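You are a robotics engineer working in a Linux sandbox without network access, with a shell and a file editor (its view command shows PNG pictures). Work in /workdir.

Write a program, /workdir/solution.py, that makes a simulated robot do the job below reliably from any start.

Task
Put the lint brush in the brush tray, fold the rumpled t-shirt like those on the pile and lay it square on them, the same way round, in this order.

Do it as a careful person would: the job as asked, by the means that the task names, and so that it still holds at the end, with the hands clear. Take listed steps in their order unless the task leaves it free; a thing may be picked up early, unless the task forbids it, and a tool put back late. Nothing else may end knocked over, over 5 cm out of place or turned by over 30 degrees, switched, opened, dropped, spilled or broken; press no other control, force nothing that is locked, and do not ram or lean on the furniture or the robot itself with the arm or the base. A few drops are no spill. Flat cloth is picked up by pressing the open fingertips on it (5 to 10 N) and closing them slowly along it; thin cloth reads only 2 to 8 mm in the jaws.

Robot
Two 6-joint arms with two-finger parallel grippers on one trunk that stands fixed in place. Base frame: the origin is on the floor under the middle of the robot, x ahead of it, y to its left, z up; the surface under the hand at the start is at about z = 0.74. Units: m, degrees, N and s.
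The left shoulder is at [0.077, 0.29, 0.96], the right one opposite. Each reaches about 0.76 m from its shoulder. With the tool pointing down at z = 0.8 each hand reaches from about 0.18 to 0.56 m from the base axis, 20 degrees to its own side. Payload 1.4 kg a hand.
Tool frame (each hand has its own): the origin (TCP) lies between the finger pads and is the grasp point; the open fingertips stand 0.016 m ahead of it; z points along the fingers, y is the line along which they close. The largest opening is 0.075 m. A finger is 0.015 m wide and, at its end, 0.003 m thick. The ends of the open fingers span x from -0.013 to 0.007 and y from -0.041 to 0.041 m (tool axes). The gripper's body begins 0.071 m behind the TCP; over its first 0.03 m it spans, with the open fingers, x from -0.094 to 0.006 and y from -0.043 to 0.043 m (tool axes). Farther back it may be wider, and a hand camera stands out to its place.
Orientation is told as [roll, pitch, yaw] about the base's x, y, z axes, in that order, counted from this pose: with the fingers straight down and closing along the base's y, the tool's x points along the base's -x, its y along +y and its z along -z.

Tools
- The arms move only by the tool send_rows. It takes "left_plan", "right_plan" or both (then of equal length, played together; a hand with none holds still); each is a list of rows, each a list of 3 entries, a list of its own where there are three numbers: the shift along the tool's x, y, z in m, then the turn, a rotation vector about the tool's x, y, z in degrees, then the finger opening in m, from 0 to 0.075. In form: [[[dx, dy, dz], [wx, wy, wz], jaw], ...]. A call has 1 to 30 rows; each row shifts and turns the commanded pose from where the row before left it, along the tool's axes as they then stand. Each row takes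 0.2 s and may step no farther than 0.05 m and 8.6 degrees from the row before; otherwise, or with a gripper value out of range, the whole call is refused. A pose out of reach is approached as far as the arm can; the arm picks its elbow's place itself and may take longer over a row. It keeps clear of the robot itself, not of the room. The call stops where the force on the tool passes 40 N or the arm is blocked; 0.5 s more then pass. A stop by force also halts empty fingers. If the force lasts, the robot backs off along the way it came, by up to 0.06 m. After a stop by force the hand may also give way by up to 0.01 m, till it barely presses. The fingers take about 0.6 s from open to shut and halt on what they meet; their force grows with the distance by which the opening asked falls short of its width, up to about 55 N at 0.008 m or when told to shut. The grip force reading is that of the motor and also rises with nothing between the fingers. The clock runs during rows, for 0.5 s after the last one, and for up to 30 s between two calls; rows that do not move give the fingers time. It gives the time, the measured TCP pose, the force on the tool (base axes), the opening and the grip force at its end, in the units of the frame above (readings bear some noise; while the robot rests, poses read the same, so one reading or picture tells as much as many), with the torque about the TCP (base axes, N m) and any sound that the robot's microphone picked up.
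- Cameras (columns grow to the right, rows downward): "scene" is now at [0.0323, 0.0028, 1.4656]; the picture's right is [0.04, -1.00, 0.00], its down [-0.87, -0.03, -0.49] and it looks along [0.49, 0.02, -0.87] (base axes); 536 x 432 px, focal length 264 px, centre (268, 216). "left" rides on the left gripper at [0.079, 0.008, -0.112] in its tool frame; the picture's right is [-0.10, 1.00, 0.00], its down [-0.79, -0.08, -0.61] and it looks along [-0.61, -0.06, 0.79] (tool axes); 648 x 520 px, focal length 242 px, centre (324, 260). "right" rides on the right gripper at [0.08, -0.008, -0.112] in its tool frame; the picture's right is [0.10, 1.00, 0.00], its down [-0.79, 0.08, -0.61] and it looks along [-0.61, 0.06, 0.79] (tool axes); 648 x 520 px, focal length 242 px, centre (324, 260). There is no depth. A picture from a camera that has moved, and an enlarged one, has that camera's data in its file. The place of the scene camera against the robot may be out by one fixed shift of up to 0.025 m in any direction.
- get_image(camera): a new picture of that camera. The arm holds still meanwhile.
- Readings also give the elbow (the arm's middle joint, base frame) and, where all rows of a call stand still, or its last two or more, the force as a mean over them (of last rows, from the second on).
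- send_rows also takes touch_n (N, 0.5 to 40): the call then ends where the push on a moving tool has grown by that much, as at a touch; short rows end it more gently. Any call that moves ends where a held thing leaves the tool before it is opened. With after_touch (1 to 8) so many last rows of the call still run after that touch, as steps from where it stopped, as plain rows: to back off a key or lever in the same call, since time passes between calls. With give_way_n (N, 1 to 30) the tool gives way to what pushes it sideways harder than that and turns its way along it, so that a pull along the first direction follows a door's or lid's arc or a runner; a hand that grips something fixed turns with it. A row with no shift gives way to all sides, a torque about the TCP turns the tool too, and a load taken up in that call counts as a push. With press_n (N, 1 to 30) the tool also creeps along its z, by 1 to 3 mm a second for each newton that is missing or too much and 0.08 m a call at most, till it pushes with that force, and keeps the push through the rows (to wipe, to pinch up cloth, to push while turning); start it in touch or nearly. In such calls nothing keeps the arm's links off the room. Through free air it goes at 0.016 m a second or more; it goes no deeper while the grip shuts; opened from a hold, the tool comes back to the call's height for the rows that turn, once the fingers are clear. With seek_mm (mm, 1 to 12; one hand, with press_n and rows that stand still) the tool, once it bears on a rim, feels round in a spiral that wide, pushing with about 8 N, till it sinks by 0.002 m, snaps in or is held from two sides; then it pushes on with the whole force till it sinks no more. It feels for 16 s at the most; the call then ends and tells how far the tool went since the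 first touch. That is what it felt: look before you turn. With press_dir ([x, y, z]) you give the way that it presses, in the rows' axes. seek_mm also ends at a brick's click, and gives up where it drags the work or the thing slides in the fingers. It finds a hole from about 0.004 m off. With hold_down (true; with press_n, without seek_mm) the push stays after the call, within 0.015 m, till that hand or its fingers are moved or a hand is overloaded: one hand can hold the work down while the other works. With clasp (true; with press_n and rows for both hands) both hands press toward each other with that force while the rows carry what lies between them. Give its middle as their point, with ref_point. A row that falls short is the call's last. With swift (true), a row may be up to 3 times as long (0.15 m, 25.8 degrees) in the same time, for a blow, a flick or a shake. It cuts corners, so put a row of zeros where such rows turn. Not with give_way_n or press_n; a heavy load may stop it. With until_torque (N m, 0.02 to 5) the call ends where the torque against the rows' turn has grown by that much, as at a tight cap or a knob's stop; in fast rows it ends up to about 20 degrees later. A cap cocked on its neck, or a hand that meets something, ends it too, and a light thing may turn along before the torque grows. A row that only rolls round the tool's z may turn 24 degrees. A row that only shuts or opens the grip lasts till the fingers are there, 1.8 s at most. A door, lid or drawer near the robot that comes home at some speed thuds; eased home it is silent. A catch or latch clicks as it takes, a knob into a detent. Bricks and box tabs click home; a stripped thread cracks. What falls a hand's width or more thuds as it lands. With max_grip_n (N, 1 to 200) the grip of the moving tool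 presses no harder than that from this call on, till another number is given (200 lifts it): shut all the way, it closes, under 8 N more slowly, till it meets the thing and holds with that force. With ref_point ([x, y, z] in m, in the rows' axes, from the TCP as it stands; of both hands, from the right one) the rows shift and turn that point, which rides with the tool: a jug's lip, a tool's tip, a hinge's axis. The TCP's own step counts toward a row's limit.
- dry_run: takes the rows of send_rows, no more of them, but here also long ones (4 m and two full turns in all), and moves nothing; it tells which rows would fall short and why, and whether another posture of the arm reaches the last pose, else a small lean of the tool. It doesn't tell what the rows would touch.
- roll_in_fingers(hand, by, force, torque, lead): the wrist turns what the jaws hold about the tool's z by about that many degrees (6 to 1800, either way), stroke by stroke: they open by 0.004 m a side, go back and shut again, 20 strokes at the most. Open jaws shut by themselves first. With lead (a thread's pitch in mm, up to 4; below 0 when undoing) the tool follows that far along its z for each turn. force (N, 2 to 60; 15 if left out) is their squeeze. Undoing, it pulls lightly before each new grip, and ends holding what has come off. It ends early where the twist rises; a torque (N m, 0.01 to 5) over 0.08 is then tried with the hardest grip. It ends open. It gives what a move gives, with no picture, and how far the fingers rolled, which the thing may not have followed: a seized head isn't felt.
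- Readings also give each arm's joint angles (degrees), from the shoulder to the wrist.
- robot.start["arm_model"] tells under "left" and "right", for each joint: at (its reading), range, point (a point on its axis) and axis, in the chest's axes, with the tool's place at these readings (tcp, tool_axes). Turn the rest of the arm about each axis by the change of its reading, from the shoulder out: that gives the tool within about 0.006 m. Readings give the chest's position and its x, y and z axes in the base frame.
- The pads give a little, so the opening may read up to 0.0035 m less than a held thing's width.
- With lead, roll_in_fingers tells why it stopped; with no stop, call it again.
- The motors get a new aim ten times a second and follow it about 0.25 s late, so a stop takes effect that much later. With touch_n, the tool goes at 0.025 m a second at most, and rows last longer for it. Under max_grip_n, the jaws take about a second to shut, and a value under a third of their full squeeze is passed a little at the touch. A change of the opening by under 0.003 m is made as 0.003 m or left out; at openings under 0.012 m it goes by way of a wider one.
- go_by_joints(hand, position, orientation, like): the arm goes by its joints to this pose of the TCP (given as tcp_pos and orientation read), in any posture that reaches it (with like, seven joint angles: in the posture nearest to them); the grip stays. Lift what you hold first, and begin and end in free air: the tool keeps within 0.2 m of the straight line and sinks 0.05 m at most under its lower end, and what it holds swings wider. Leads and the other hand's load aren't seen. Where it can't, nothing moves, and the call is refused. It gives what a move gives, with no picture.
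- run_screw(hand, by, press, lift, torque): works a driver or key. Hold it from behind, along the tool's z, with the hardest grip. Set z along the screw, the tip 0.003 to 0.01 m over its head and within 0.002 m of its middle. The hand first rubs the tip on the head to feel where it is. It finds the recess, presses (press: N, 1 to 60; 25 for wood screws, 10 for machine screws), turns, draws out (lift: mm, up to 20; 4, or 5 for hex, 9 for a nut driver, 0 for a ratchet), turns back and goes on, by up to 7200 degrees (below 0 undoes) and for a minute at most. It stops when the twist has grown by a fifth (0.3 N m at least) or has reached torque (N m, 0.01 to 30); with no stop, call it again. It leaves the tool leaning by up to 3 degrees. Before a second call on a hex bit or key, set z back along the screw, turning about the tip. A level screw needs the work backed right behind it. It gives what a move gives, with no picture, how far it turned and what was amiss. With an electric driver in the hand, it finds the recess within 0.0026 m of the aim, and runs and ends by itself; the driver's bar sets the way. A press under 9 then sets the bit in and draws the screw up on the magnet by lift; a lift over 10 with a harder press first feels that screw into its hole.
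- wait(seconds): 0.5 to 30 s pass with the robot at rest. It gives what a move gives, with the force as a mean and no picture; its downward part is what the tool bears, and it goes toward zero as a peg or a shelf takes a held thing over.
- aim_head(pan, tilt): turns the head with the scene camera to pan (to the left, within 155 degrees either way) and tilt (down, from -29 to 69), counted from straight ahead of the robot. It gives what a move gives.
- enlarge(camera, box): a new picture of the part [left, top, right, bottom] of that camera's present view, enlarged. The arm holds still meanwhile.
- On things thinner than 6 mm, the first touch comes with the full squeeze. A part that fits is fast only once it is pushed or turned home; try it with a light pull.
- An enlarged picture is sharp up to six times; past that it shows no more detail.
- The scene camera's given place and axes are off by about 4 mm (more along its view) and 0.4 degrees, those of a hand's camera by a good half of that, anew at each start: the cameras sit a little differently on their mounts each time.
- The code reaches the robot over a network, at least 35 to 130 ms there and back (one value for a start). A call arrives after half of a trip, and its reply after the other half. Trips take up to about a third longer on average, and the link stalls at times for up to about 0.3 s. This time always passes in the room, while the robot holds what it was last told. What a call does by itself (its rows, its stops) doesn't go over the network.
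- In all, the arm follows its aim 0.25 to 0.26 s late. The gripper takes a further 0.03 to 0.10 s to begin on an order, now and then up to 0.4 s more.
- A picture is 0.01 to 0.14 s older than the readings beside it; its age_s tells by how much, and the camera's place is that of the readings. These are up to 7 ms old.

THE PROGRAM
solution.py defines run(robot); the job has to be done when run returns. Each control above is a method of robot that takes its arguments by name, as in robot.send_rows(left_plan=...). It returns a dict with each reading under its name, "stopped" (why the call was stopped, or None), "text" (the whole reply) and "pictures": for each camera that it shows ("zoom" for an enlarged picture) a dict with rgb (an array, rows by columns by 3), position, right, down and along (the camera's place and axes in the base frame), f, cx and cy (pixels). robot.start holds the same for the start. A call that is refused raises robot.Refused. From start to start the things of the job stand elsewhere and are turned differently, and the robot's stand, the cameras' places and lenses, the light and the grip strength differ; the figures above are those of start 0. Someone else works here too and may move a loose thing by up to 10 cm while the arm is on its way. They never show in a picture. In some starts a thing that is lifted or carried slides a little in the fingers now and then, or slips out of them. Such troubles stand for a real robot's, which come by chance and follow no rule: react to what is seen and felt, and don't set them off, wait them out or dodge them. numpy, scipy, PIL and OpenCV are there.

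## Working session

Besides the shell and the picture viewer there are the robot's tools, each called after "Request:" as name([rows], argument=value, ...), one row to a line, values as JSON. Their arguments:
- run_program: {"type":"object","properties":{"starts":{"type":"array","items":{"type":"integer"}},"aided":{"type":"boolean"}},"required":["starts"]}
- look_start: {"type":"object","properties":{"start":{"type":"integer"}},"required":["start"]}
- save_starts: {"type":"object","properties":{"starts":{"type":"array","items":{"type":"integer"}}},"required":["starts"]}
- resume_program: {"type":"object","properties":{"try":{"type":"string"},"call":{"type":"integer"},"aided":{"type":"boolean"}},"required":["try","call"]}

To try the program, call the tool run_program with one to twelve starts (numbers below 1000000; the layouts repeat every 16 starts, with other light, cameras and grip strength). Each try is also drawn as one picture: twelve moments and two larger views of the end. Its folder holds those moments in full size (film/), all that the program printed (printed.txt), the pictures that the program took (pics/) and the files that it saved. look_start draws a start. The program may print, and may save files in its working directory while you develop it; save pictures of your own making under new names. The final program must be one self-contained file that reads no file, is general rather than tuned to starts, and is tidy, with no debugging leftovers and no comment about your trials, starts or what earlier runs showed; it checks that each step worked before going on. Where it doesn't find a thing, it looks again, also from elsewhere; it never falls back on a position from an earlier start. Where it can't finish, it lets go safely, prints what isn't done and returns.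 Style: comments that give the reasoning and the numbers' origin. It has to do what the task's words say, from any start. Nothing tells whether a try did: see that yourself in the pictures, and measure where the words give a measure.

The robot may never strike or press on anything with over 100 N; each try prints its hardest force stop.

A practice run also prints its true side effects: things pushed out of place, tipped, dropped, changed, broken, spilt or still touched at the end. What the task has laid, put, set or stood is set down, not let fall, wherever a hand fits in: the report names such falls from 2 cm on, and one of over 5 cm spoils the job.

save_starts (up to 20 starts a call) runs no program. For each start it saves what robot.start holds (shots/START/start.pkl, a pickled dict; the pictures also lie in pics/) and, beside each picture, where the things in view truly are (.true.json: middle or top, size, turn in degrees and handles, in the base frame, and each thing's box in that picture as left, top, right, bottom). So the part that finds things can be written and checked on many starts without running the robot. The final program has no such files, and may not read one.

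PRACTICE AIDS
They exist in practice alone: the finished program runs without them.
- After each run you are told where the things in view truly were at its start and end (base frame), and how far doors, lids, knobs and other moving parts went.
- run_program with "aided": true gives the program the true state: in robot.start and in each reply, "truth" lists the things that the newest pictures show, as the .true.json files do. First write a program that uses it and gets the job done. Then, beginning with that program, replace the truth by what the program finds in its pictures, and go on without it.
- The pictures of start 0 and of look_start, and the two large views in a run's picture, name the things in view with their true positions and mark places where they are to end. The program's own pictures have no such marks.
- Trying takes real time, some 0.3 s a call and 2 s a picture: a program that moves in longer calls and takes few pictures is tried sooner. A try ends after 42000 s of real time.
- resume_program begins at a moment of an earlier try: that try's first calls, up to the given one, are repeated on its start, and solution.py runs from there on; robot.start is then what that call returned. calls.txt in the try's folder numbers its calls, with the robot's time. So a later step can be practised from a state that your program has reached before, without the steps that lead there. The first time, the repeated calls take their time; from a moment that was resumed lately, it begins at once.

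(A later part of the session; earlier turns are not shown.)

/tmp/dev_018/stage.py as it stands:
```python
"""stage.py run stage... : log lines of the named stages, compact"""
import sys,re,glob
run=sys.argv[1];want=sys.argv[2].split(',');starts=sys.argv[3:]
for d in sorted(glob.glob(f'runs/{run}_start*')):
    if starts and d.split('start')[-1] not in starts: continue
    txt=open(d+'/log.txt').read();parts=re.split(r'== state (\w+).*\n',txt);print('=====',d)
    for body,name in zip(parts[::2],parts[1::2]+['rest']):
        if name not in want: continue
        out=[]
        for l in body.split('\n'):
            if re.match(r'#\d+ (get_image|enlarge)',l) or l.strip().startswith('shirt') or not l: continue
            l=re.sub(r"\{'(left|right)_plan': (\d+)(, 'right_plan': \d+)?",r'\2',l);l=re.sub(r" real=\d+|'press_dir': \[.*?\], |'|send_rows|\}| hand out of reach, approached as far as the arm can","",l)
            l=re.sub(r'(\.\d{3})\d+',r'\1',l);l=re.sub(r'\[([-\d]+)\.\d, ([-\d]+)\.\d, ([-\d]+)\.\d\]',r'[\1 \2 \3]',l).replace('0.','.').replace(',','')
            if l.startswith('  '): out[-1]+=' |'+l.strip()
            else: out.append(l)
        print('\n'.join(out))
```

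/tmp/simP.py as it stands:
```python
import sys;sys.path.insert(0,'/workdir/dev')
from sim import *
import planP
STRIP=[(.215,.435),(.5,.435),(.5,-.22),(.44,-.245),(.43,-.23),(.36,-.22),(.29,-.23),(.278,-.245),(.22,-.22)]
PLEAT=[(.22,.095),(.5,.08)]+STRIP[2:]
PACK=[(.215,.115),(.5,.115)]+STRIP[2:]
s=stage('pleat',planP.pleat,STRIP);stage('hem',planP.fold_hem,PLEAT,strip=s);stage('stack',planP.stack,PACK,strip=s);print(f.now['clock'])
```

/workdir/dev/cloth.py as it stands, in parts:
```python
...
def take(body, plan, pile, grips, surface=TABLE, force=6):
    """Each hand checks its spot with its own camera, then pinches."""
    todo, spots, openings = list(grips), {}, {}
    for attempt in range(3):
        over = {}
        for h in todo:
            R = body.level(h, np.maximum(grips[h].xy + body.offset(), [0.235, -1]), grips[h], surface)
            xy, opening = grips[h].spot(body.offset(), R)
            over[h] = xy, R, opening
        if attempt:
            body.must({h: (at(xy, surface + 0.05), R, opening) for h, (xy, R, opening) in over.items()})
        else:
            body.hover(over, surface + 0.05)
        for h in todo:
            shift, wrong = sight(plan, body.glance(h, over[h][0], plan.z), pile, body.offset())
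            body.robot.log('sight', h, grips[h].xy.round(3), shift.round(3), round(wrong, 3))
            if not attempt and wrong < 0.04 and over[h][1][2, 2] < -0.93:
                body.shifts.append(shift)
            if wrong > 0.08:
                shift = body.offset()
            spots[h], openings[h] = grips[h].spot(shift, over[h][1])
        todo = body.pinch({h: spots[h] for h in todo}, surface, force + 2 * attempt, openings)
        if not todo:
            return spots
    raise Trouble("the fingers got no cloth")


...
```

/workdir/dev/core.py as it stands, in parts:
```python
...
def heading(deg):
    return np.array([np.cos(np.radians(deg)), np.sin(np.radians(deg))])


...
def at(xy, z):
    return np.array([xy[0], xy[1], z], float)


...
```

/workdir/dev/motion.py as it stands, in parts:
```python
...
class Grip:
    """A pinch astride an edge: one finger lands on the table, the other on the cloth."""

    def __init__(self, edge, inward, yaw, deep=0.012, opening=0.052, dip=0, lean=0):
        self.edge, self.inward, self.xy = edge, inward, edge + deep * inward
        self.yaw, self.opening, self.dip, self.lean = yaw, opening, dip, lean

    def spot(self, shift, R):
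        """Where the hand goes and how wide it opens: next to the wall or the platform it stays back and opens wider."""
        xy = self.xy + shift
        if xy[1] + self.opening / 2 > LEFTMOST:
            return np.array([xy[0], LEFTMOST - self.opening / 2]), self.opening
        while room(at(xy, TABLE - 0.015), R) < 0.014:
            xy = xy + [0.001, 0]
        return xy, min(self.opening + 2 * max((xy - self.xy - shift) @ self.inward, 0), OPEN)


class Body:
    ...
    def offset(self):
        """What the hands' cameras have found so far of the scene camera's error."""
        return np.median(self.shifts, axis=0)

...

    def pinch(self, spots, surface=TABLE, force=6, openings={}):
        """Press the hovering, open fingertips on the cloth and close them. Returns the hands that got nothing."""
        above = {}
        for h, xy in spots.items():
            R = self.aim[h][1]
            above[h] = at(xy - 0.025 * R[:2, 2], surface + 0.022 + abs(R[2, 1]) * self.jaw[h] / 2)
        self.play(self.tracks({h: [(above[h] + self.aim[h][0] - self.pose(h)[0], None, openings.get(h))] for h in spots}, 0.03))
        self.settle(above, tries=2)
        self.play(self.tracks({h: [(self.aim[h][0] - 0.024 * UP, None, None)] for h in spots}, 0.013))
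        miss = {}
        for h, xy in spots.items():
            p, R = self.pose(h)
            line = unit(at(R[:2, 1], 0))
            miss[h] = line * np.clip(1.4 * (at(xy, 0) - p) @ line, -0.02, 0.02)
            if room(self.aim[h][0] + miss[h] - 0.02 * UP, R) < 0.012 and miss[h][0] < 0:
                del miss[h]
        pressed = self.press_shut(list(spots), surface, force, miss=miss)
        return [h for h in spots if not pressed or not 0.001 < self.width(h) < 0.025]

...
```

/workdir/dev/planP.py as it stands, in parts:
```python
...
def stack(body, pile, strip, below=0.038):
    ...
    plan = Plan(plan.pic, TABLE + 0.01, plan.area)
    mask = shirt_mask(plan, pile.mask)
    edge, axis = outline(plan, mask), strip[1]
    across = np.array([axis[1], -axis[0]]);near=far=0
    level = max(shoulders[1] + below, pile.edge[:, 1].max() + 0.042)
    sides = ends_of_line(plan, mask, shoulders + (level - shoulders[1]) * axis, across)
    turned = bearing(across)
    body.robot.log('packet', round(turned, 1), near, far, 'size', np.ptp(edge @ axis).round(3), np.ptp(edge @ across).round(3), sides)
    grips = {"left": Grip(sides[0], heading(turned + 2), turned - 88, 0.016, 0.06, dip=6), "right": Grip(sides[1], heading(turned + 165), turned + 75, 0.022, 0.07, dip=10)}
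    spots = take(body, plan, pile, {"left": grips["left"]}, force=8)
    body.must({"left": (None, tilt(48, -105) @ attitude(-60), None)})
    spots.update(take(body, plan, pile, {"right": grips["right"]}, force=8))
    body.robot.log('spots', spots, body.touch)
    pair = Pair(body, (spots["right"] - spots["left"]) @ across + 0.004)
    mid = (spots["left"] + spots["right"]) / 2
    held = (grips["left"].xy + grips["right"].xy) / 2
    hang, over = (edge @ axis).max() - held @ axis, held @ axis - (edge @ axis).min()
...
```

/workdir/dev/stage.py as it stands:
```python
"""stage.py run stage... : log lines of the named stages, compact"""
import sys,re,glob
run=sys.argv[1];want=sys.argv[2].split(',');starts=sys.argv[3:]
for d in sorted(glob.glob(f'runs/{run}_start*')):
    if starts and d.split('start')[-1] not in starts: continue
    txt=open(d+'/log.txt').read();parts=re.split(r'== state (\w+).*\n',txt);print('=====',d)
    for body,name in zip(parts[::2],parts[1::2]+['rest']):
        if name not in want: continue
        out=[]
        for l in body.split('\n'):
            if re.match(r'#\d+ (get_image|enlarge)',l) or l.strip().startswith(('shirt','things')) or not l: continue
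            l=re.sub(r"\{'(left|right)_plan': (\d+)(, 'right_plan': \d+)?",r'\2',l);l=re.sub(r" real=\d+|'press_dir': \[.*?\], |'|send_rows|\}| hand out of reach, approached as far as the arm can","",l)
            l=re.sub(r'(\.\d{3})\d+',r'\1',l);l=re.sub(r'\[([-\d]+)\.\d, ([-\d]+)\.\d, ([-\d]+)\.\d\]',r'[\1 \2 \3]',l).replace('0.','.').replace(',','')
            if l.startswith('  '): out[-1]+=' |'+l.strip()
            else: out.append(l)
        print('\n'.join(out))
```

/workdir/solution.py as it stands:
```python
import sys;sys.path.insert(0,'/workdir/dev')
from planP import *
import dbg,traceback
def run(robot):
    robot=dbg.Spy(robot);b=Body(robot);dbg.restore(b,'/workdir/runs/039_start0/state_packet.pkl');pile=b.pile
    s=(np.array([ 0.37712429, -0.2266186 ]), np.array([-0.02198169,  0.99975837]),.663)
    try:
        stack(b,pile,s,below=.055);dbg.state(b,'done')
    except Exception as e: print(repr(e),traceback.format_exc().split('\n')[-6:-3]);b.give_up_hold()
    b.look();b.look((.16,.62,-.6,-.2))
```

```bash
cd /workdir; ls runs | tail -12; ls runs/041_start0 runs/041_start0/pics; python3 dev/stage.py 041 done,rest | cut -c1-260 | head -60; cat dev/sim.py dev/clear.py dev/fake.py
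```

```text
032_start3
032_start4
032_start5
033_start0
034_start0
035_start0
036_start0
037_start0
038_start0
039_start0
040_start0
041_start0
runs/041_start0:
calls.txt
film
film.png
log.txt
pics
printed.txt
solution.py
state_done.pkl

runs/041_start0/pics:
199_zoom.json
199_zoom.png
200_zoom.json
200_zoom.png
202_left.json
202_left.png
211_right.json
211_right.png
219_zoom.json
219_zoom.png
221_scene.json
221_scene.png
223_scene.json
223_scene.png
224_right.json
224_right.png
226_scene.json
226_scene.png
229_zoom.json
229_zoom.png
234_zoom.json
234_zoom.png
235_zoom.json
235_zoom.png
===== runs/041_start0
packet 1.3 0 0 size .318 .328 (array([ .231 -.174]) array([ .528 -.168]))
#2  16 t=286.9 |l [.250 -.173 .807] [6 -8 -87] F [-5 15 -0] w .059 g .0
sight left [ .248 -.174] [-.006 -.012] .004
#4  2 t=287.9 |l [.235 -.182 .788] [6 -8 -87] F [-0 4 0] w .059 g .0
#5  1 t=288.6 |l [.235 -.181 .780] [6 -8 -87] F [0 1 2] w .059 g .1
#6  2 t=289.6 |l [.236 -.182 .764] [6 -8 -87] F [0 -1 4] w .059 g .1
#7  10 press_n: 8 max_grip_n: 35 t=294.2 |l [.248 -.185 .762] [9 -9 -87] F [0 -5 10] w .008 g 38.1
#8  2 t=295.1 |l [.240 -.174 .780] [7 -6 -87] F [3 -7 -3] w .008 g 36.3
#9  7 t=297.1 |l [.248 -.170 .784] [-35 -31 -49] F [3 -4 -0] w .008 g 36.0
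#10  26 t=302.8 |r [.502 -.172 .820] [10 -4 75] F [-14 -4 -0] w .069 g .0
sight right [ .508 -.163] [-.016 -.012] .007
#12  2 t=303.9 |r [.500 -.175 .786] [9 -4 75] F [1 1 2] w .069 g .0
#13  1 t=304.6 |r [.495 -.180 .779] [10 -4 75] F [2 1 0] w .069 g .0
#14  1 t=305.4 |r [.496 -.181 .781] [10 -4 75] F [-6 -1 -0] w .069 g .0
#15  2 t=306.3 |r [.501 -.179 .766] [9 -4 75] F [-0 -0 2] w .069 g .2
#16  10 press_n: 8 max_grip_n: 35 t=311.4 |r [.484 -.175 .762] [11 -5 74] F [1 1 10] w .005 g 33.8
#17  2 t=312.4 |r [.479 -.177 .787] [12 -4 74] F [-0 0 -2] w .004 g 33.4
spots {left: array([ .241  -.185]) right: array([ .491  -.175]) {left: array([ .251 -.187  .747]) right: array([ .481 -.173  .746])
carry .254 .229 .089 [ .216 -.400] [ .429 -.400]
#18  8 t=314.6 |l [.244 -.076 .957] [-47 -63 -38] F [3 -4 -1] w .008 g 36.1 |r [.477 -.085 .957] [-8 -18 52] F [-2 -1 -4] w .004 g 33.2
#20  13 t=317.8 |l [.246 -.021 1.056] [-72 -50 -11] F [-1 3 -0] w .008 g 35.7 |r [.474 -.078 1.065] [33 -4 -31] F [1 2 3] w .004 g 33.4
#22  23 t=323.0 |l [.217 -.262 1.055] [-73 -20 -6] F [2 -8 0] w .008 g 36.7 |r [.216 -.503 1.074] [10 -13 -128] F [-0 0 1] w .004 g 32.0
#25  16 t=326.9 |l [.417 -.249 .839] [-38 -50 -22] F [-5 4 1] w .008 g 35.9 |r [.421 -.497 .839] [-0 21 -131] F [-3 5 1] w .004 g 32.2
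#27  8 t=33.2 |l [.410 -.185 .900] [-35 -50 -23] F [3 -5 -2] w .029 g .1
#28  8 t=332.5 |l [.349 -.076 .951] [-8 -18 -28] F [5 -5 0] w .029 g .0
#30  2 t=333.6 |r [.426 -.524 .841] [0 20 -131] F [-5 5 -0] w .004 g 31.8
#31  8 t=336.8 |r [.417 -.557 .922] [-0 20 -132] F [-0 0 -2] w .029 g .0
#32  7 t=338.7 |r [.355 -.518 .992] [-0 -0 -80] F [4 -4 1] w .029 g .1
#33  13 t=341.9 |l [.197 .331 1.037] [1 -16 0] F [2 -1 1] w .075 g .0 |r [.182 -.477 1.021] [-1 -10 -49] F [3 -3 3] w .074 g .0

import sys,os;sys.path.insert(0,'/workdir/dev')
import fake,cloth,dbg,shape,motion
from cloth import *
from top import loadpic
os.makedirs('/tmp/f_start0',exist_ok=True)
Z='/workdir/runs/016_start1/pics/030_zoom.png'
base=loadpic(Z)
def paint(poly):
    """the start picture with the shirt replaced by a polygon"""
    p=dict(base);im=p['rgb'].copy();q=dict(p,position=p['position']+[.004,.001,-.013])
    P=lambda pts:np.round(project(q,[(x,y,.745) for x,y in pts])).astype(np.int32)
    cv2.fillPoly(im,[P([(.19,.3),(.66,.3),(.66,-.18),(.63,-.25),(.19,-.25)])],[200,185,165]);cv2.fillPoly(im,[P([(x+.012,y) for x,y in poly])],[65,105,145]);p['rgb']=im;return p
DOWNP=[(.215,.435),(.6,.435),(.6,.05),(.66,.02),(.72,-.08),(.5,-.2),(.44,-.225),(.43,-.21),(.36,-.2),(.29,-.21),(.278,-.225),(.215,-.205)]
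STRIP=[(.215,.435),(.5,.435),(.5,-.205),(.44,-.225),(.43,-.21),(.36,-.2),(.29,-.21),(.278,-.225),(.215,-.205)]
PLEAT=[(.23,.135),(.51,.135)]+STRIP[2:]
PACK=[(.215,.135),(.5,.135)]+STRIP[2:]
class F(fake.Fake):
    cur=base
    def enlarge(s,**k): return {'pictures':{'zoom':s.cur}}
os.chdir('/tmp/f_start0');f=F([]);r=dbg.Spy(f);b=Body(r);b.face_table();b.park();b.view=loadpic('/workdir/runs/016_start1/pics/002_scene.png')
cloth.sight=lambda plan,near,pile,guess:(guess,0)
g0=Body.glance
def glance(self,hand,xy,z=.745,size=.12):
    p=g0(self,hand,xy,z,size);p.blue[:]=False;return p
Body.glance=glance
pile=Pile(b.look());print(pile.middle,pile.length,pile.width,pile.yaw)
def stage(n,fn,poly=None,**k):
    print('--',n,'from call',f.t)
    if poly: f.cur=paint(poly)
    return fn(b,pile,**k)
UP1=[(.215,.44),(.6,.435),(.59,.05),(.63,.04),(.69,-.06),(.5,-.19),(.44,-.225),(.43,-.21),(.36,-.2),(.29,-.21),(.278,-.225),(.215,-.205)]
if __name__=='__main__':
    stage('spread',spread);stage('turn',turn_over,UP1);stage('far',fold_far,DOWNP);s=stage('pleat',pleat,STRIP);stage('hem',fold_hem,PLEAT,strip=s);stage('stack',stack,PACK);print(f.now['clock'])
"""capsule model of the arms: clearance between them, to the wall, platform and table"""
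import pickle,numpy as np
from core import *
S=pickle.load(open('/workdir/shots/1/start.pkl','rb'))
REACH={h:Reach(S['arm_model'][h],S['chest position']) for h in HANDS}
def parts(h,tcp,R):
    r=REACH[h];wrist=tcp-R@r.tool;out=at(unit(wrist[:2]-r.base),0);z=R[:,2];u=unit([z@out,z[2]])
    v=np.array([np.linalg.norm(wrist[:2]-r.base),wrist[2]])-r.neck*u-r.shoulder;d=np.linalg.norm(v)
    a=np.arccos(np.clip((d*d+r.upper**2-r.fore**2)/(2*d*r.upper),-1,1));e=r.shoulder+r.upper*heading(bearing(v)+np.degrees(a))
    P=lambda q:at(r.base,q[1])+out*q[0]
    T=lambda *q:tcp+R@np.array(q)
    segs={'base':(at(r.base,.89),P(r.shoulder),.05),'upper':(P(r.shoulder),P(e),.045),'fore':(P(e),P(r.shoulder+v),.045),'neck':(P(r.shoulder+v),wrist,.04),
          'hand':(wrist,T(-.044,0,-.105),.036),'rail':(T(-.044,-.025,-.09),T(-.044,.025,-.09),.03),'rail2':(T(-.075,0,-.086),T(-.01,0,-.086),.02),'cam':(T(-.02,0,-.125),T(.08,0,-.115),.018),'finger':(T(-.04,0,-.07),T(0,0,.006),.01)}
    s=np.linspace(0,1,9)[:,None]
    return {k:(a+(b-a)*s,rad) for k,(a,b,rad) in segs.items()}
def clearance(poses,margin=0):
    P={h:parts(h,*poses[h]) for h in HANDS};out=[]
    for k,(a,ra) in P['left'].items():
        for m,(b,rb) in P['right'].items(): out.append((np.linalg.norm(a[:,None]-b,axis=2).min()-ra-rb-margin-(.02 if margin and 'upper' in (k,m) else 0),f'L{k}-R{m}'))
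    for h in HANDS:
        out.append((room(poses[h][0]+TIP*poses[h][1][:,2],poses[h][1])+.008,h+' platform'))
        for k,(a,r) in P[h].items():
            out.append((.495-a[:,1].max()-r+.015,f'{h} {k}-wall'))
            if k!='finger':
                top=np.where((a[:,1]<-.24)&(a[:,0]<.56),.78,.74);out.append(((a[:,2]-top).min()-r+.015,f'{h} {k}-table'))
            if k not in('base','upper'): out.append((np.linalg.norm(a[:,:2]-[0,0],axis=1).min()-r-.04,f'{h} {k}-post'))
    return min(out)
"""dry run of the solution against saved pictures: checks code paths and reach"""
import sys,pickle,glob,numpy as np,os
from top import loadpic
from core import *
from clear import clearance
class Fake:
    Refused=RuntimeError
    def __init__(s,zooms):
        s.start=pickle.load(open('/workdir/shots/1/start.pkl','rb'));s.now=dict(s.start);s.now.pop('pictures');s.zooms=list(zooms);s.t=0
        s.reach={h:Reach(s.start['arm_model'][h],s.start['chest position']) for h in HANDS}
    def send_rows(s,**kw):
        r=dict(s.now);pose={h:(np.array(r[h+'_tcp_pos']),Rotation.from_euler('xyz',r[h+'_orientation'],degrees=True).as_matrix()@DOWN) for h in HANDS}
        n=max(len(v) for k,v in kw.items() if k.endswith('_plan'));worst=(1,'');bad=None
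        for i in range(n):
            for h in HANDS:
                if h+'_plan' not in kw: continue
                d,w,j=kw[h+'_plan'][i];p,R=pose[h];k=3 if kw.get('swift') else 1
                assert np.linalg.norm(d)<=.05*k and np.linalg.norm(w)<=8.6*k,(d,w)
                p=p+R@d;R=R@spin(np.radians(w));pose[h]=p,R
                sl,q,dd=s.reach[h].solve(p,R)
                if sl<.001 or dd<.1 or (np.abs(q-[0,90,0])>[87,87,117]).any(): bad=(h,i,np.round(p,3),round(sl,3),np.round(q),round(dd,2))
                r[h+'_tcp_pos']=list(np.round(p,5));r[h+'_orientation']=list(Rotation.from_matrix(R@DOWN).as_euler('xyz',degrees=True));r[h+'_width']=max(j,.004)
            c=clearance(pose,.035)
            if c[0]<worst[0]: worst=(round(c[0],3),c[1],i,[np.round(pose[h][0],2).tolist() for h in HANDS])
        if bad: print('UNREACH call',s.t,*bad)
        if worst[0]<.015: print('CLOSE call',s.t,*worst)
        s.t+=1;r['clock']=round(r['clock']+.2*n+.6,1);s.now=r;return r
    def aim_head(s,**k): return s.now
    def get_image(s,camera): return {'pictures':{camera:loadpic('/workdir/runs/007_start1/pics/003_scene.png') if camera=='scene' else s.start['pictures'][camera]}}
    def enlarge(s,**k): return {'pictures':{'zoom':loadpic(s.zooms.pop(0) if len(s.zooms)>1 else s.zooms[0])}}
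if __name__=='__main__':
    os.makedirs('/tmp/f_start0',exist_ok=True);zs=[os.path.abspath(z) for z in sys.argv[1:]];os.chdir('/tmp/f_start0')
    import runpy
    runpy.run_path('/workdir/solution.py')['run'](Fake(zs))
```

View /workdir/start0/pics/000_scene.png

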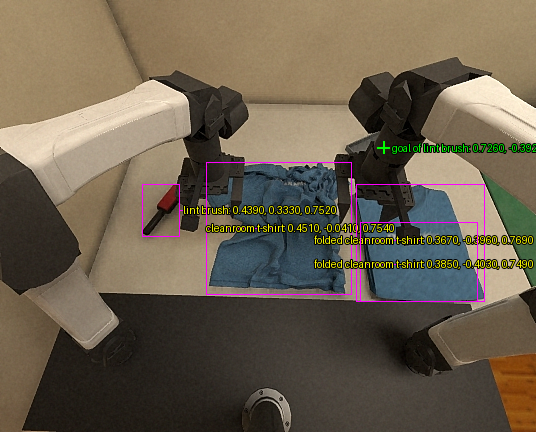

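```bash
cd /workdir; cat dev/m.py dev/mont.py; P=runs/041_start0/pics; python3 dev/m.py view/a.png 3 420 $P/199_zoom.png $P/211_right.png $P/219_zoom.png $P/221_scene.png $P/229_zoom.png $P/235_zoom.png
```

```text
"""m.py out cols height file... : montage with a common height"""
import sys,cv2
from mont import mont
H=int(sys.argv[3]);fs=sys.argv[4:];ims=[cv2.imread(f) for f in fs]
mont([cv2.resize(i,None,fx=H/i.shape[0],fy=H/i.shape[0],interpolation=cv2.INTER_AREA) for i in ims],sys.argv[1],int(sys.argv[2]),1,[f.replace('runs/','').replace('/pics','') for f in fs])
import sys,cv2,numpy as np
def mont(files,out,cols=4,scale=1.0,labels=None):
    ims=[]
    for i,f in enumerate(files):
        im=cv2.imread(f) if isinstance(f,str) else f.copy()
        if scale!=1: im=cv2.resize(im,None,fx=scale,fy=scale,interpolation=cv2.INTER_AREA if scale<1 else cv2.INTER_CUBIC)
        lab=labels[i] if labels else (f[-28:] if isinstance(f,str) else str(i))
        cv2.putText(im,str(lab),(3,14),0,0.45,(0,0,0),3);cv2.putText(im,str(lab),(3,14),0,0.45,(0,255,255),1)
        ims.append(im)
    h=max(i.shape[0] for i in ims);w=max(i.shape[1] for i in ims)
    rows=(len(ims)+cols-1)//cols
    M=np.zeros((rows*h,cols*w,3),np.uint8)
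    for k,im in enumerate(ims):
        M[k//cols*h:k//cols*h+im.shape[0],k%cols*w:k%cols*w+im.shape[1]]=im
    cv2.imwrite(out,M)
if __name__=='__main__':
    mont(sys.argv[4:],sys.argv[1],int(sys.argv[2]),float(sys.argv[3]))
```

View /workdir/view/a.png

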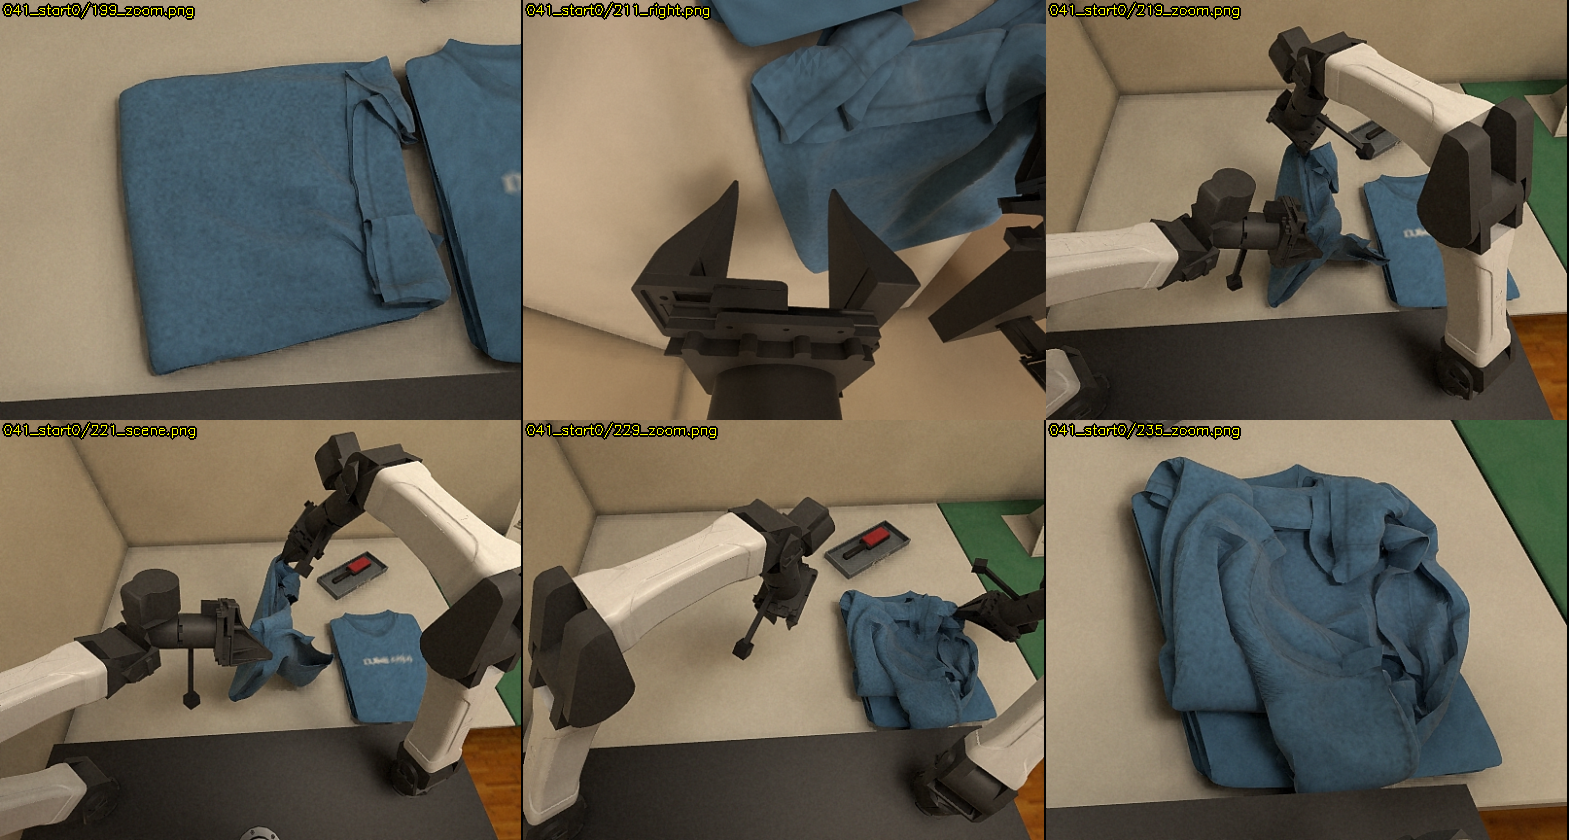

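```bash
cd /workdir; cat dev/planD.py; sed -n 60,149p dev/planQ.py
```

```text
from cloth import *


def hang(body, pile, right_yaw=15, line_yaws=(-20, 50)):
    plan = body.look()
    mask = shirt_mask(plan, pile.mask)
    side = FarSide(plan, mask)
    if side.sharp > 0.009 and 0.13 < side.inward < 0.225:
        shoulder = side.top[np.argmin(np.abs(np.linalg.norm(side.top - side.collar, axis=1) - 0.084))]
    else:
        shoulder = side.shoulder(0.09)
    hem = ends_of_line(plan, mask, side.corner - 0.088 * side.across, side.axis)[1]
    turned = bearing(side.across)
    body.robot.log('turn', 'area', round(mask.sum() * Plan.CELL ** 2, 4), side.collar, *np.round([side.sharp, side.inward, side.length, turned], 3), hem, shoulder)
    take(body, plan, pile, {"left": Grip(hem, -side.axis, min(turned, 0) - 14, dip=3), "right": Grip(shoulder, side.axis, turned + right_yaw, 0.009, 0.046)})
    line = Line(body, min(np.linalg.norm(hem - shoulder) - 0.045, 0.6), dict(zip(HANDS, line_yaws)))
    line.move([(0.53, 0.93, 0.01)])
    return line


def lay_strip(body, line, lag=0.018, near=0.255, width=0.286, out=0.6, top=1.32, low=0.0, bulge=0.03):
    line.move([(0.52, top - 0.05, 0.03), (0.52, top, 0)], rest=1)
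    line.tighten(lag)
    body.robot.get_image(camera="scene")
    turn = TABLE + width + low
    line.move([(0.5, top + 0.01, 0), (out, top - 0.02, 0), (out - 0.06, 1.22, 0.003), (near + 0.06, turn + 0.045, 0.005), (near, turn, 0.008)], step=[0.02, 0.04, 0.04, 0.035, 0.02], rest=1)
    body.robot.get_image(camera="scene")
    line.yaws = {"left": -20, "right": 20}
    far = near + width - 0.008
    line.move([(near + 0.05, turn - 0.045, 0.008), (near + width / 2 + bulge / 2, TABLE + width / 2 + bulge / 2, lag), (far - 0.04, TABLE + 0.075, lag + 0.005), (far, 0.78, lag + 0.015), (far, 0.756, lag + 0.02)],
              step=[0.02, 0.025, 0.025, 0.02, 0.02])
    body.release({"left": 0.008 * Y, "right": -0.008 * Y})
    body.park()


def fold_onto_pile(body, pile, length=0.365):
    plan = body.look()
    mask = shirt_mask(plan, pile.mask)
    edge, near, far, axis, across = strip_of(plan, mask)
    middle = (near[0] + far[0]) / 2
    middle = middle + axis * ((edge @ axis).min() + length - middle @ axis)
    sides = ends_of_line(plan, mask, middle, across)
    body.robot.log('strip', round(bearing(near[1]), 1), round(bearing(far[1]), 1), round((far[0] - near[0]) @ across, 3), round(np.ptp(edge @ axis), 3), sides)
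    grips = {"left": Grip(sides[1], -across, bearing(across) - 80, 0.01, 0.048, dip=5), "right": Grip(sides[0], across, -57, 0.008, 0.048, dip=5, lean=28)}
    spots = take(body, plan, pile, grips)
    carry_folded(body, pile, spots, length)


def carry_folded(body, pile, spots, length):
    span = np.linalg.norm(spots["right"] - spots["left"]) + 0.004
    mid = (spots["left"] + spots["right"]) / 2
    ahead = heading(wrap(pile.yaw, 180))
    first, last = bearing(spots["left"] - spots["right"]), bearing(ahead) + 90
    end = pile.middle + body.offset() - (length / 2 - 0.008) * ahead
    touch = end + (length - 0.008) * ahead
    body.robot.log('carry', spots, end, touch, span)

    def go(stops, step, **how):
        ways = {h: [] for h in HANDS}
        for xy, z, turn, left, right in stops:
            ways["left"].append((at(xy + span / 2 * heading(turn), z), left, None))
            ways["right"].append((at(xy - span / 2 * heading(turn), z), right, None))
        body.go(ways, step=step, **how)

    high = PILE_TOP + length + 0.035
    go([(mid - [0, 0.06], 0.83, first, attitude(-80), attitude(-57, 30, 115)), (mid - [0.01, 0.19], 0.99, first + 5, attitude(-75), attitude(-45, 30, 80)),
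        (np.array([0.38, -0.24]), high, 25, attitude(-60), attitude(-25, 30, 30))], 0.03)
    body.robot.get_image(camera="scene")
    go([(np.array([0.44, -0.34]), high, 60, attitude(-35), attitude(0, 30)), (touch - 0.03 * ahead, high, last, attitude(-20), attitude(20, 40))], 0.03, rest=2)
    body.robot.get_image(camera="scene")
    body.robot.get_image(camera="right")
    go([(touch, PILE_TOP + length + 0.01, last, attitude(-20), attitude(20, 40)), (touch, PILE_TOP + length - 0.02, last, attitude(-20), attitude(20, 40))], 0.015)
    body.robot.get_image(camera="scene")
    L = lambda back: tilt(back, 180) @ tilt(40, -90) @ attitude(-15)
    Rr = lambda back: tilt(back, 180) @ tilt(15, 90) @ attitude(25)
    go([(touch - 0.17 * ahead, PILE_TOP + length - 0.17, last, L(0), Rr(0)), (end + 0.06 * ahead, PILE_TOP + 0.1, last, L(25), Rr(20)),
        (end, PILE_TOP + 0.045, last, L(30), Rr(25)), (end, PILE_TOP + 0.018, last, L(30), Rr(25))], [0.025, 0.025, 0.02, 0.015])
    body.robot.get_image(camera="scene")
    body.release({"left": 0.012 * Y, "right": -0.012 * Y})
    body.go({"left": (np.array([0.3, 0.0, 0.98]), attitude(-45), None), "right": (np.array([0.27, -0.52, 0.96]), attitude(-10), None)})
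    body.park()
    spots = take(body, plan, pile, {"left": grips["left"]})
    body.must({"left": (None, tilt(48, -115) @ attitude(-yaw), None)})
    spots.update(take(body, plan, pile, {"right": grips["right"]}))
    span = (spots["right"] - spots["left"]) @ across + 0.002
    base = (spots["left"] + spots["right"]) / 2

    def go(stops, step, **how):
        ways = {h: [] for h in HANDS}
        for y, z, left, right in stops:
            xy = base + (y - base[1]) * axis
            ways["left"].append((at(xy - span / 2 * across, z), tilt(left[1], -100) @ attitude(left[0]), None))
            ways["right"].append((at(xy + span / 2 * across, z), tilt(right[1], 90) @ attitude(right[0]), None))
        body.must(ways, step=step, **how)

    upper = size - tips - 0.012
    hem_y = fold_y + length + tips - size - 0.012
    high, poses = 1.17, ((-30, 65), (35, 25))
    go([(turn_y, 0.86, (-45, 55), (55, 20)), (turn_y, high, *poses)], 0.035)
    for attempt in range(3):
        now = body.look()
        seen = hem_of(now, middle, axis, across)
        body.robot.log('top', round(high, 3), 'hem', round(hem_y, 3), seen)
        if seen[1] - hem_y < 0.008 or attempt == 2:
            break
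        high = min(high + seen[1] - hem_y, 1.27)
        go([(turn_y, high, *poses)], 0.02)
    fold_y += seen[1] - hem_y
    base = base + across * 0.5 * np.clip((seen - middle) @ across, -0.02, 0.02)
    end = fold_y + upper
    go([(fold_y, TABLE + upper + 0.06, (0, 65), (10, 25)), (fold_y, TABLE + upper, (20, 60), (-10, 25)), (fold_y + 0.45 * upper, TABLE + 0.025 + 0.62 * upper, (50, 50), (-58, 25))], 0.03)
    body.look()
    go([(end - 0.05, TABLE + 0.1, (55, 30), (-62, 20)), (end, TABLE + 0.05, (55, 20), (-62, 15)), (end + 0.004, TABLE + 0.022, (55, 20), (-62, 15))], [0.03, 0.025, 0.015])
    body.release({"left": 0.016 * heading(turned + 155), "right": 0.016 * heading(turned + 25)})
    body.park()


def hem_of(plan, middle, axis, across):
    """The middle of the strip's left end."""
    points = plan.xy[opened(plan.blue, 0.004)]
    up, side = (points - middle) @ axis, (points - middle) @ across
    end = np.median([up[np.abs(side - s) < 0.004].max() for s in np.linspace(-0.09, 0.09, 7) if np.any(np.abs(side - s) < 0.004)])
    last = side[(up > end - 0.05) & (up < end - 0.015)]
    return middle + end * axis + np.mean(np.percentile(last, [1, 99])) * across


def stack(body, pile, below=0.04):
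    plan = body.look()
    plan = Plan(plan.pic, TABLE + 0.012, plan.area)
    mask = shirt_mask(plan, pile.mask)
    edge, axis, across, (near, far) = corners_of(plan, mask, 1)
    sides = ends_of_line(plan, mask, (near + far) / 2 - below * axis, across)
    turned = bearing(across)
    body.robot.log('packet', round(turned, 1), near, far, 'size', np.ptp(edge @ axis).round(3), np.ptp(edge @ across).round(3), sides)
    grips = {"left": Grip(sides[0], across, turned - 90, 0.014, 0.056, dip=12), "right": Grip(sides[1], -across, turned + 90, 0.014, 0.056, dip=10)}
    spots = take(body, plan, pile, {"right": grips["right"]}, force=8)
    spots.update(take(body, plan, pile, {"left": grips["left"]}, force=8))
    body.robot.log('spots', spots, body.touch)
    middle = ((near + far) / 2 @ across) * across + ((edge @ axis).max() + (edge @ axis).min()) / 2 * axis
    ahead = heading(wrap(pile.yaw, 180))
    left = np.array([-ahead[1], ahead[0]])
    goals = {h: pile.middle + body.offset() + ((g.xy - middle) @ axis) * ahead - ((g.xy - middle) @ across) * left for h, g in grips.items()}
    hang = np.mean([g.xy @ axis for g in grips.values()]) - (edge @ axis).min()
    span = np.linalg.norm(spots["right"] - spots["left"]) - 0.004
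    mid, first = (spots["left"] + spots["right"]) / 2, bearing(spots["right"] - spots["left"])
    end, last = (goals["left"] + goals["right"]) / 2, bearing(goals["right"] - goals["left"])
    body.robot.log('carry', spots, goals, round(hang, 3))

    def go(stops, step, **how):
        ways = {h: [] for h in HANDS}
        for xy, z, turn, pitch, inward in stops:
            ways["left"].append((at(xy - span / 2 * heading(turn), z), tilt(pitch[0], turn + 90) @ tilt(inward[0], turn) @ attitude(turn - 70), None))
            ways["right"].append((at(xy + span / 2 * heading(turn), z), tilt(pitch[1], turn + 90) @ tilt(inward[1], turn + 180) @ attitude(turn + 90), None))
        body.must(ways, step=step, **how)

    high = PILE_TOP + hang + 0.04
    start = end - (hang - 0.016) * ahead
    go([(mid - 0.03 * axis, 0.85, first, (0, 38), (15, 10)), (mid - 0.1 * axis, 0.94, first, (0, 35), (20, 10))], 0.03)
    body.look()
    go([(mid - 0.15 * axis, 1.06, first, (0, 40), (20, 10)), (mid - 0.18 * axis + [0.01, 0], high, first - 10, (0, 40), (20, 15))], 0.03)
    body.robot.get_image(camera="scene")
    go([(np.array([0.34, -0.28]), high, -50, (0, 40), (40, 15)), (end * [0, 1] + [0.28, 0], high, last, (0, 25), (75, -10)), (start, high, last, (0, 0), (80, -20))], 0.03, rest=2)
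    body.robot.get_image(camera="scene")
    body.robot.get_image(camera="right")
    go([(start, high - 0.035, last, (0, 0), (80, -20)), (start + 0.05 * ahead, high - 0.075, last, (20, 25), (75, -5)), (end - 0.06 * ahead, PILE_TOP + 0.11, last, (40, 40), (45, 20)),
        (end - 0.01 * ahead, PILE_TOP + 0.06, last, (30, 35), (38, 25)), (end, PILE_TOP + 0.025, last, (20, 20), (42, 30))], 0.025)
    body.robot.get_image(camera="scene")
    body.robot.get_image(camera="right")
    body.release({"left": 0.025 * left, "right": -0.025 * left}, opening=0.03)
    body.go({"left": (np.array([0.3, 0.0, 0.98]), attitude(-90), None), "right": (np.array([0.3, -0.52, 0.96]), attitude(-20), None)})
    body.park()
```

```bash
cd /workdir; for r in 033 034 035 036 037 038 039 040; do echo "== $r"; grep -v '^import\|^def run' runs/${r}_start0/solution.py | cut -c1-220 | head -8; done; ls runs/03[3-9]_start0/pics | head -150 | tr '\n' ' '
```

```text
== 033
from planQ import *
    robot=dbg.Spy(robot);b=Body(robot);dbg.restore(b,'/workdir/runs/031_start0/state_flat.pkl');pile=b.pile
    try:
        fold_far(b,pile);dbg.state(b,'strip')
        fold_collar(b,pile);dbg.state(b,'packet')
        stack(b,pile);dbg.state(b,'done')
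    except Exception as e: print(repr(e),traceback.format_exc().split('\n')[-6:-3]);b.give_up_hold()
    b.look();b.look((.16,.62,-.6,-.2))
== 034
from planQ import *
    robot=dbg.Spy(robot);b=Body(robot);dbg.restore(b,'/workdir/runs/031_start0/state_flat.pkl');pile=b.pile
    try:
        fold_far(b,pile);dbg.state(b,'strip')
        fold_collar(b,pile);dbg.state(b,'packet')
        stack(b,pile);dbg.state(b,'done')
    except Exception as e: print(repr(e),traceback.format_exc().split('\n')[-6:-3]);b.give_up_hold()
    b.look();b.look((.16,.62,-.6,-.2))
== 035
from planQ import *
    robot=dbg.Spy(robot);b=Body(robot);dbg.restore(b,'/workdir/runs/031_start0/state_flat.pkl');pile=b.pile
    try:
        fold_far(b,pile);dbg.state(b,'strip')
        fold_collar(b,pile);dbg.state(b,'packet')
        stack(b,pile);dbg.state(b,'done')
    except Exception as e: print(repr(e),traceback.format_exc().split('\n')[-6:-3]);b.give_up_hold()
    b.look();b.look((.16,.62,-.6,-.2))
== 036
from planP import *
    robot=dbg.Spy(robot);b=Body(robot);dbg.restore(b,'/workdir/runs/031_start0/state_flat.pkl');pile=b.pile
    try:
        fold_far(b,pile);dbg.state(b,'strip')
        s=pleat(b,pile);print(s);dbg.state(b,'pleat')
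        fold_hem(b,pile,s);dbg.state(b,'packet')
        stack(b,pile,s);dbg.state(b,'done')
    except Exception as e: print(repr(e),traceback.format_exc().split('\n')[-6:-3]);b.give_up_hold()
== 037
from planP import *
    robot=dbg.Spy(robot);b=Body(robot);dbg.restore(b,'/workdir/runs/036_start0/state_pleat.pkl');pile=b.pile
    s=(np.array([ 0.37712429, -0.2266186 ]), np.array([-0.02198169,  0.99975837]),.663)
    try:
        fold_hem(b,pile,s);dbg.state(b,'packet')
        stack(b,pile,s);dbg.state(b,'done')
    except Exception as e: print(repr(e),traceback.format_exc().split('\n')[-6:-3]);b.give_up_hold()
    b.look();b.look((.16,.62,-.6,-.2))
== 038
from planP import *
    robot=dbg.Spy(robot);b=Body(robot);dbg.restore(b,'/workdir/runs/036_start0/state_pleat.pkl');pile=b.pile
    s=(np.array([ 0.37712429, -0.2266186 ]), np.array([-0.02198169,  0.99975837]),.663)
    try:
        fold_hem(b,pile,s);dbg.state(b,'packet')
        stack(b,pile,s);dbg.state(b,'done')
    except Exception as e: print(repr(e),traceback.format_exc().split('\n')[-6:-3]);b.give_up_hold()
    b.look();b.look((.16,.62,-.6,-.2))
== 039
from planP import *
    robot=dbg.Spy(robot);b=Body(robot);dbg.restore(b,'/workdir/runs/036_start0/state_pleat.pkl');pile=b.pile
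    s=(np.array([ 0.37712429, -0.2266186 ]), np.array([-0.02198169,  0.99975837]),.663)
    try:
        fold_hem(b,pile,s);dbg.state(b,'packet')
        stack(b,pile,s);dbg.state(b,'done')
    except Exception as e: print(repr(e),traceback.format_exc().split('\n')[-6:-3]);b.give_up_hold()
    b.look();b.look((.16,.62,-.6,-.2))
== 040
from planP import *
    robot=dbg.Spy(robot);b=Body(robot);dbg.restore(b,'/workdir/runs/039_start0/state_packet.pkl');pile=b.pile
    s=(np.array([ 0.37712429, -0.2266186 ]), np.array([-0.02198169,  0.99975837]),.663)
    try:
        stack(b,pile,s,below=.055);dbg.state(b,'done')
    except Exception as e: print(repr(e),traceback.format_exc().split('\n')[-6:-3]);b.give_up_hold()
    b.look();b.look((.16,.62,-.6,-.2))
runs/033_start0/pics: 143_zoom.json 143_zoom.png 146_left.json 146_left.png 147_right.json 147_right.png 156_zoom.json 156_zoom.png 160_zoom.json 160_zoom.png 162_left.json 162_left.png 172_right.json 172_right.png 180_right.json 180_right.png 189_right.json 189_right.png 202_zoom.json 202_zoom.png 203_zoom.json 203_zoom.png  runs/034_start0/pics: 144_zoom.json 144_zoom.png 146_left.json 146_left.png 147_right.json 147_right.png 158_zoom.json 158_zoom.png 162_zoom.json 162_zoom.png 164_left.json 164_left.png 174_right.json 174_right.png 180_scene.json 180_scene.png 188_zoom.json 188_zoom.png 189_zoom.json 189_zoom.png  runs/035_start0/pics: 144_zoom.json 144_zoom.png 146_left.json 146_left.png 147_right.json 147_right.png 158_zoom.json 158_zoom.png 162_zoom.json 162_zoom.png 165_left.json 165_left.png 173_right.json 173_right.png 181_zoom.json 181_zoom.png 184_zoom.json 184_zoom.png 186_zoom.json 186_zoom.png 191_zoom.json 191_zoom.png 193_right.json 193_right.png 207_zoom.json 207_zoom.png 208_zoom.json 208_zoom.png  runs/036_start0/pics: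 144_zoom.json 144_zoom.png 146_left.json 146_left.png 147_right.json 147_right.png 158_zoom.json 158_zoom.png 162_zoom.json 162_zoom.png 165_left.json 165_left.png 166_right.json 166_right.png 176_zoom.json 176_zoom.png 178_left.json 178_left.png 179_right.json 179_right.png 187_zoom.json 187_zoom.png 192_zoom.json 192_zoom.png 194_left.json 194_left.png 203_right.json 203_right.png 212_zoom.json 212_zoom.png 214_scene.json 214_scene.png 216_scene.json 216_scene.png 217_right.json 217_right.png 219_scene.json 219_scene.png 222_zoom.json 222_zoom.png 228_zoom.json 228_zoom.png 229_zoom.json 229_zoom.png  runs/037_start0/pics: 177_zoom.json 177_zoom.png 179_left.json 179_left.png 180_right.json 180_right.png 188_zoom.json 188_zoom.png 190_zoom.json 190_zoom.png 192_zoom.json 192_zoom.png 194_zoom.json 194_zoom.png 199_zoom.json 199_zoom.png 203_zoom.json 203_zoom.png 206_left.json 206_left.png 216_right.json 216_right.png 224_zoom.json 224_zoom.png 226_scene.json 226_scene.png 228_scene.json 
```

```bash
cd /workdir; for r in 036 037 038 039 040 041; do echo == $r; python3 dev/stage.py $r strip,pleat,packet,done,rest | grep -E 'press_n|^packet|^spots' | cut -c1-230; done; grep shirt runs/041_start0/log.txt | head -1 | cut -c1-600
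```

```text
== 036
#9  10 press_n: 6 max_grip_n: 35 t=211.2 |l [.577 .428 .759] [0 -16 -17] F [5 1 10] w .002 g 34.2 |r [.662 -.124 .755] [-1 -39 32] F [-8 -1 7] w .002 g 33.9
#24  10 press_n: 6 max_grip_n: 35 t=236.3 |l [.499 .248 .755] [-4 0 -88] F [-1 -2 10] w .002 g 33.7 |r [.252 .166 .761] [-8 -28 95] F [-2 -5 9] w .004 g 34.1
#36  10 press_n: 6 max_grip_n: 35 t=259.8 |l [.261 .028 .760] [-7 1 60] F [-1 0 11] w .004 g 34.0 |r [.516 .046 .759] [-2 38 -77] F [-5 -3 7] w .002 g 34.1
packet 5.0 [ .233 -.246] [ .575 -.227] size .321 .345 (array([ .239 -.214]) array([ .562 -.186]))
#49  10 press_n: 8 max_grip_n: 35 t=292.8 |l [.248 -.216 .762] [12 -19 -78] F [-1 6 10] w .007 g 35.2
#58  10 press_n: 8 max_grip_n: 35 t=309.7 |r [.533 -.188 .756] [11 -23 65] F [-3 -1 9] w .002 g 33.7
spots {left: array([ .248 -.222]) right: array([ .521 -.173]) {left: array([ .252 -.220  .747]) right: array([ .533  -.181   .741])
== 037
#8  10 press_n: 6 max_grip_n: 35 t=26.6 |l [.261 .028 .761] [-8 1 60] F [0 0 9] w .004 g 34.6 |r [.518 .047 .759] [-2 39 -77] F [-6 -3 10] w .002 g 34.1
packet 3.4 [ .228 -.239] [ .578  -.237] size .308 .347 (array([ .231 -.211]) array([ .572 -.190 ]))
#32  10 press_n: 8 max_grip_n: 35 t=299.3 |l [.247 -.216 .763] [13 -17 -79] F [-1 5 10] w .008 g 36.2
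#41  10 press_n: 8 max_grip_n: 35 t=316.6 |r [.538 -.208 .756] [12 -25 63] F [-1 -0 10] w .002 g 34.6
spots {left: array([ .244 -.218]) right: array([ .528 -.192]) {left: array([ .252 -.220  .748]) right: array([ .538 -.201  .742])
== 038
#8  10 press_n: 6 max_grip_n: 35 t=264.8 |l [.256 .034 .756] [6 1 -88] F [-2 3 10] w .003 g 33.2 |r [.516 .052 .759] [-2 39 -78] F [-2 -2 10] w .002 g 34.1
spots {left: array([.247 .040]) right: array([.507 .064]) {left: array([.258  .034 .740]) right: array([.514  .062 .747])
== 039
#7  10 press_n: 6 max_grip_n: 35 t=264.0 |l [.255 .034 .756] [6 0 -88] F [-2 3 10] w .003 g 34.5 |r [.518 .055 .759] [-2 39 -78] F [1 -1 8] w .002 g 34.2
spots {left: array([.247 .040]) right: array([.507 .064]) {left: array([.257  .035 .740]) right: array([.515 .064 .747])
packet 6.5 [ .243 -.256] [ .532 -.242] size .321 .315 (array([ .235 -.204 ]) array([ .528 -.171]))
#25  10 press_n: 8 max_grip_n: 35 t=293.7 |l [.249 -.206 .766] [13 -17 -76] F [0 -0 11] w .009 g 31.8
#34  10 press_n: 8 max_grip_n: 35 t=311.5 |r [.506 -.181 .757] [11 -9 69] F [1 0 9] w .002 g 33.8
spots {left: array([ .247 -.211]) right: array([ .490 -.176]) {left: array([ .254 -.210   .751]) right: array([ .503 -.178  .741])
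== 040
packet 1.3 0 0 size .318 .328 (array([ .231 -.174]) array([ .528 -.168]))
#8  10 press_n: 8 max_grip_n: 35 t=293.4 STOP stopped in row 7 (left hand): the held thing left the tool; the commanded pose is now the measured one |l [.248 -.181 .766] [12 -8 -85] F [0 -3 0] w .013 g 3.4
#15  10 press_n: 10 max_grip_n: 35 t=30.5 !!left: row 5 (row 5: the arm would meet the robots body; short by .002 m and .0 degrees) |l [.233 -.175 .763] [9 -8 -84] F [-1 8 2] w .041 g .2
#22  10 press_n: 12 max_grip_n: 35 t=308.1 !!left: row 5 (row 5: the arm would meet the robots body; short by .002 m and .0 degrees) |l [.232 -.171 .763] [8 -7 -85] F [-0 5 2] w .040 g .7
== 041
packet 1.3 0 0 size .318 .328 (array([ .231 -.174]) array([ .528 -.168]))
#7  10 press_n: 8 max_grip_n: 35 t=294.2 |l [.248 -.185 .762] [9 -9 -87] F [0 -5 10] w .008 g 38.1
#16  10 press_n: 8 max_grip_n: 35 t=311.4 |r [.484 -.175 .762] [11 -5 74] F [1 1 10] w .005 g 33.8
spots {left: array([ .241  -.185]) right: array([ .491  -.175]) {left: array([ .251 -.187  .747]) right: array([ .481 -.173  .746])
      shirt [[0.323, -0.178, 0.774], [0.447, -0.226, 0.782], [0.442, -0.138, 0.749], [0.403, -0.118, 0.745]] neck [0.384, -0.235, 0.742] open 0.26 top 0.794 {}
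```

```bash
cd /workdir; python3 - <<'E'
import re
p='dev/motion.py';s=open(p).read()
s=s.replace('''deep=0.012, opening=0.052, dip=0, lean=0):
        self.edge, self.inward, self.xy = edge, inward, edge + deep * inward
''','''deep=0.012, opening=0.052, dip=0, lean=0, sweep=0.0):
        self.edge, self.inward, self.xy, self.sweep = edge, inward, edge + deep * inward, sweep * inward
''')
s=s.replace("        xy = self.xy + shift\n","        xy = self.xy + shift - self.sweep\n").replace("max((xy - self.xy - shift) @ self.inward, 0)","max((xy - self.xy - shift + self.sweep) @ self.inward, 0)")
s=s.replace("force=6, openings={}):","force=6, openings={}, sweeps={}):")
s=s.replace("@ line, -0.02, 0.02)\n","@ line, -0.02, 0.02) + 1.25 * at(sweeps.get(h, (0, 0)), 0)\n")
open(p,'w').write(s)
p='dev/cloth.py';s=open(p).read()
s=s.replace("force + 2 * attempt, openings)\n        if not todo:\n            return spots","force + 2 * attempt, openings, {h: grips[h].sweep for h in todo})\n        if not todo:\n            return {h: xy + grips[h].sweep for h, xy in spots.items()}")
s=s.replace("np.maximum(grips[h].xy + body.offset(), [0.235, -1])","np.maximum(grips[h].xy - grips[h].sweep + body.offset(), [0.235, -1])")
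open(p,'w').write(s)
p='dev/planP.py';s=open(p).read()
s=s.replace('Grip(sides[1], heading(turned + 165), turned + 75, 0.022, 0.07, dip=10)','Grip(sides[1], heading(turned + 162), turned + 72, 0.042, 0.075, dip=20, sweep=0.02)')
open(p,'w').write(s)
E
python3 /tmp/simP.py
```

```text
[ 0.36881494 -0.389617  ] 0.3566902160644531 0.2831850891113281 0.8615261912345886
-- pleat from call 1
CLOSE call 7 0.012 right platform 3 [[0.51, -0.11, 0.79], [0.23, -0.18, 0.79]]
-- hem from call 9
-- stack from call 20
101.6
```

Request:
resume_program(try="039_start0", call=161, aided=true)

```text
start 0: the program ran to its end; ended at 344 s after 35 calls; force stops 0; side effects: none; picture: runs/042_start0/film.png
truly, at the start (base frame, m): lint brush middle [0.439, 0.333, 0.752], turned -24.0 degrees; brush tray top [0.726, -0.392, 0.744], turned -59.0 degrees; cleanroom t-shirt middle [0.451, -0.041, 0.754], its own corners (two of the hem, then the upper outer ends) [[0.212, 0.164, 0.742], [0.201, -0.19, 0.764], [0.577, -0.237, 0.743], [0.594, 0.231, 0.747]], the middle of its top edge [0.597, -0.049, 0.77], 44% lying open; folded cleanroom t-shirt middle [0.367, -0.396, 0.769], turned -89.0 degrees; folded cleanroom t-shirt middle [0.385, -0.403, 0.749], turned -91.0 degrees
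truly, at the end (base frame, m): lint brush middle [0.739, -0.386, 0.756], turned -57.0 degrees; brush tray top [0.726, -0.392, 0.744], turned -59.0 degrees; cleanroom t-shirt middle [0.331, -0.373, 0.798], its own corners (two of the hem, then the upper outer ends) [[0.472, -0.305, 0.78], [0.513, -0.474, 0.789], [0.302, -0.437, 0.787], [0.271, -0.371, 0.797]], the middle of its top edge [0.391, -0.407, 0.785], 25% lying open; folded cleanroom t-shirt middle [0.367, -0.396, 0.769], turned -89.0 degrees; folded cleanroom t-shirt middle [0.385, -0.403, 0.749], turned -91.0 degrees
```

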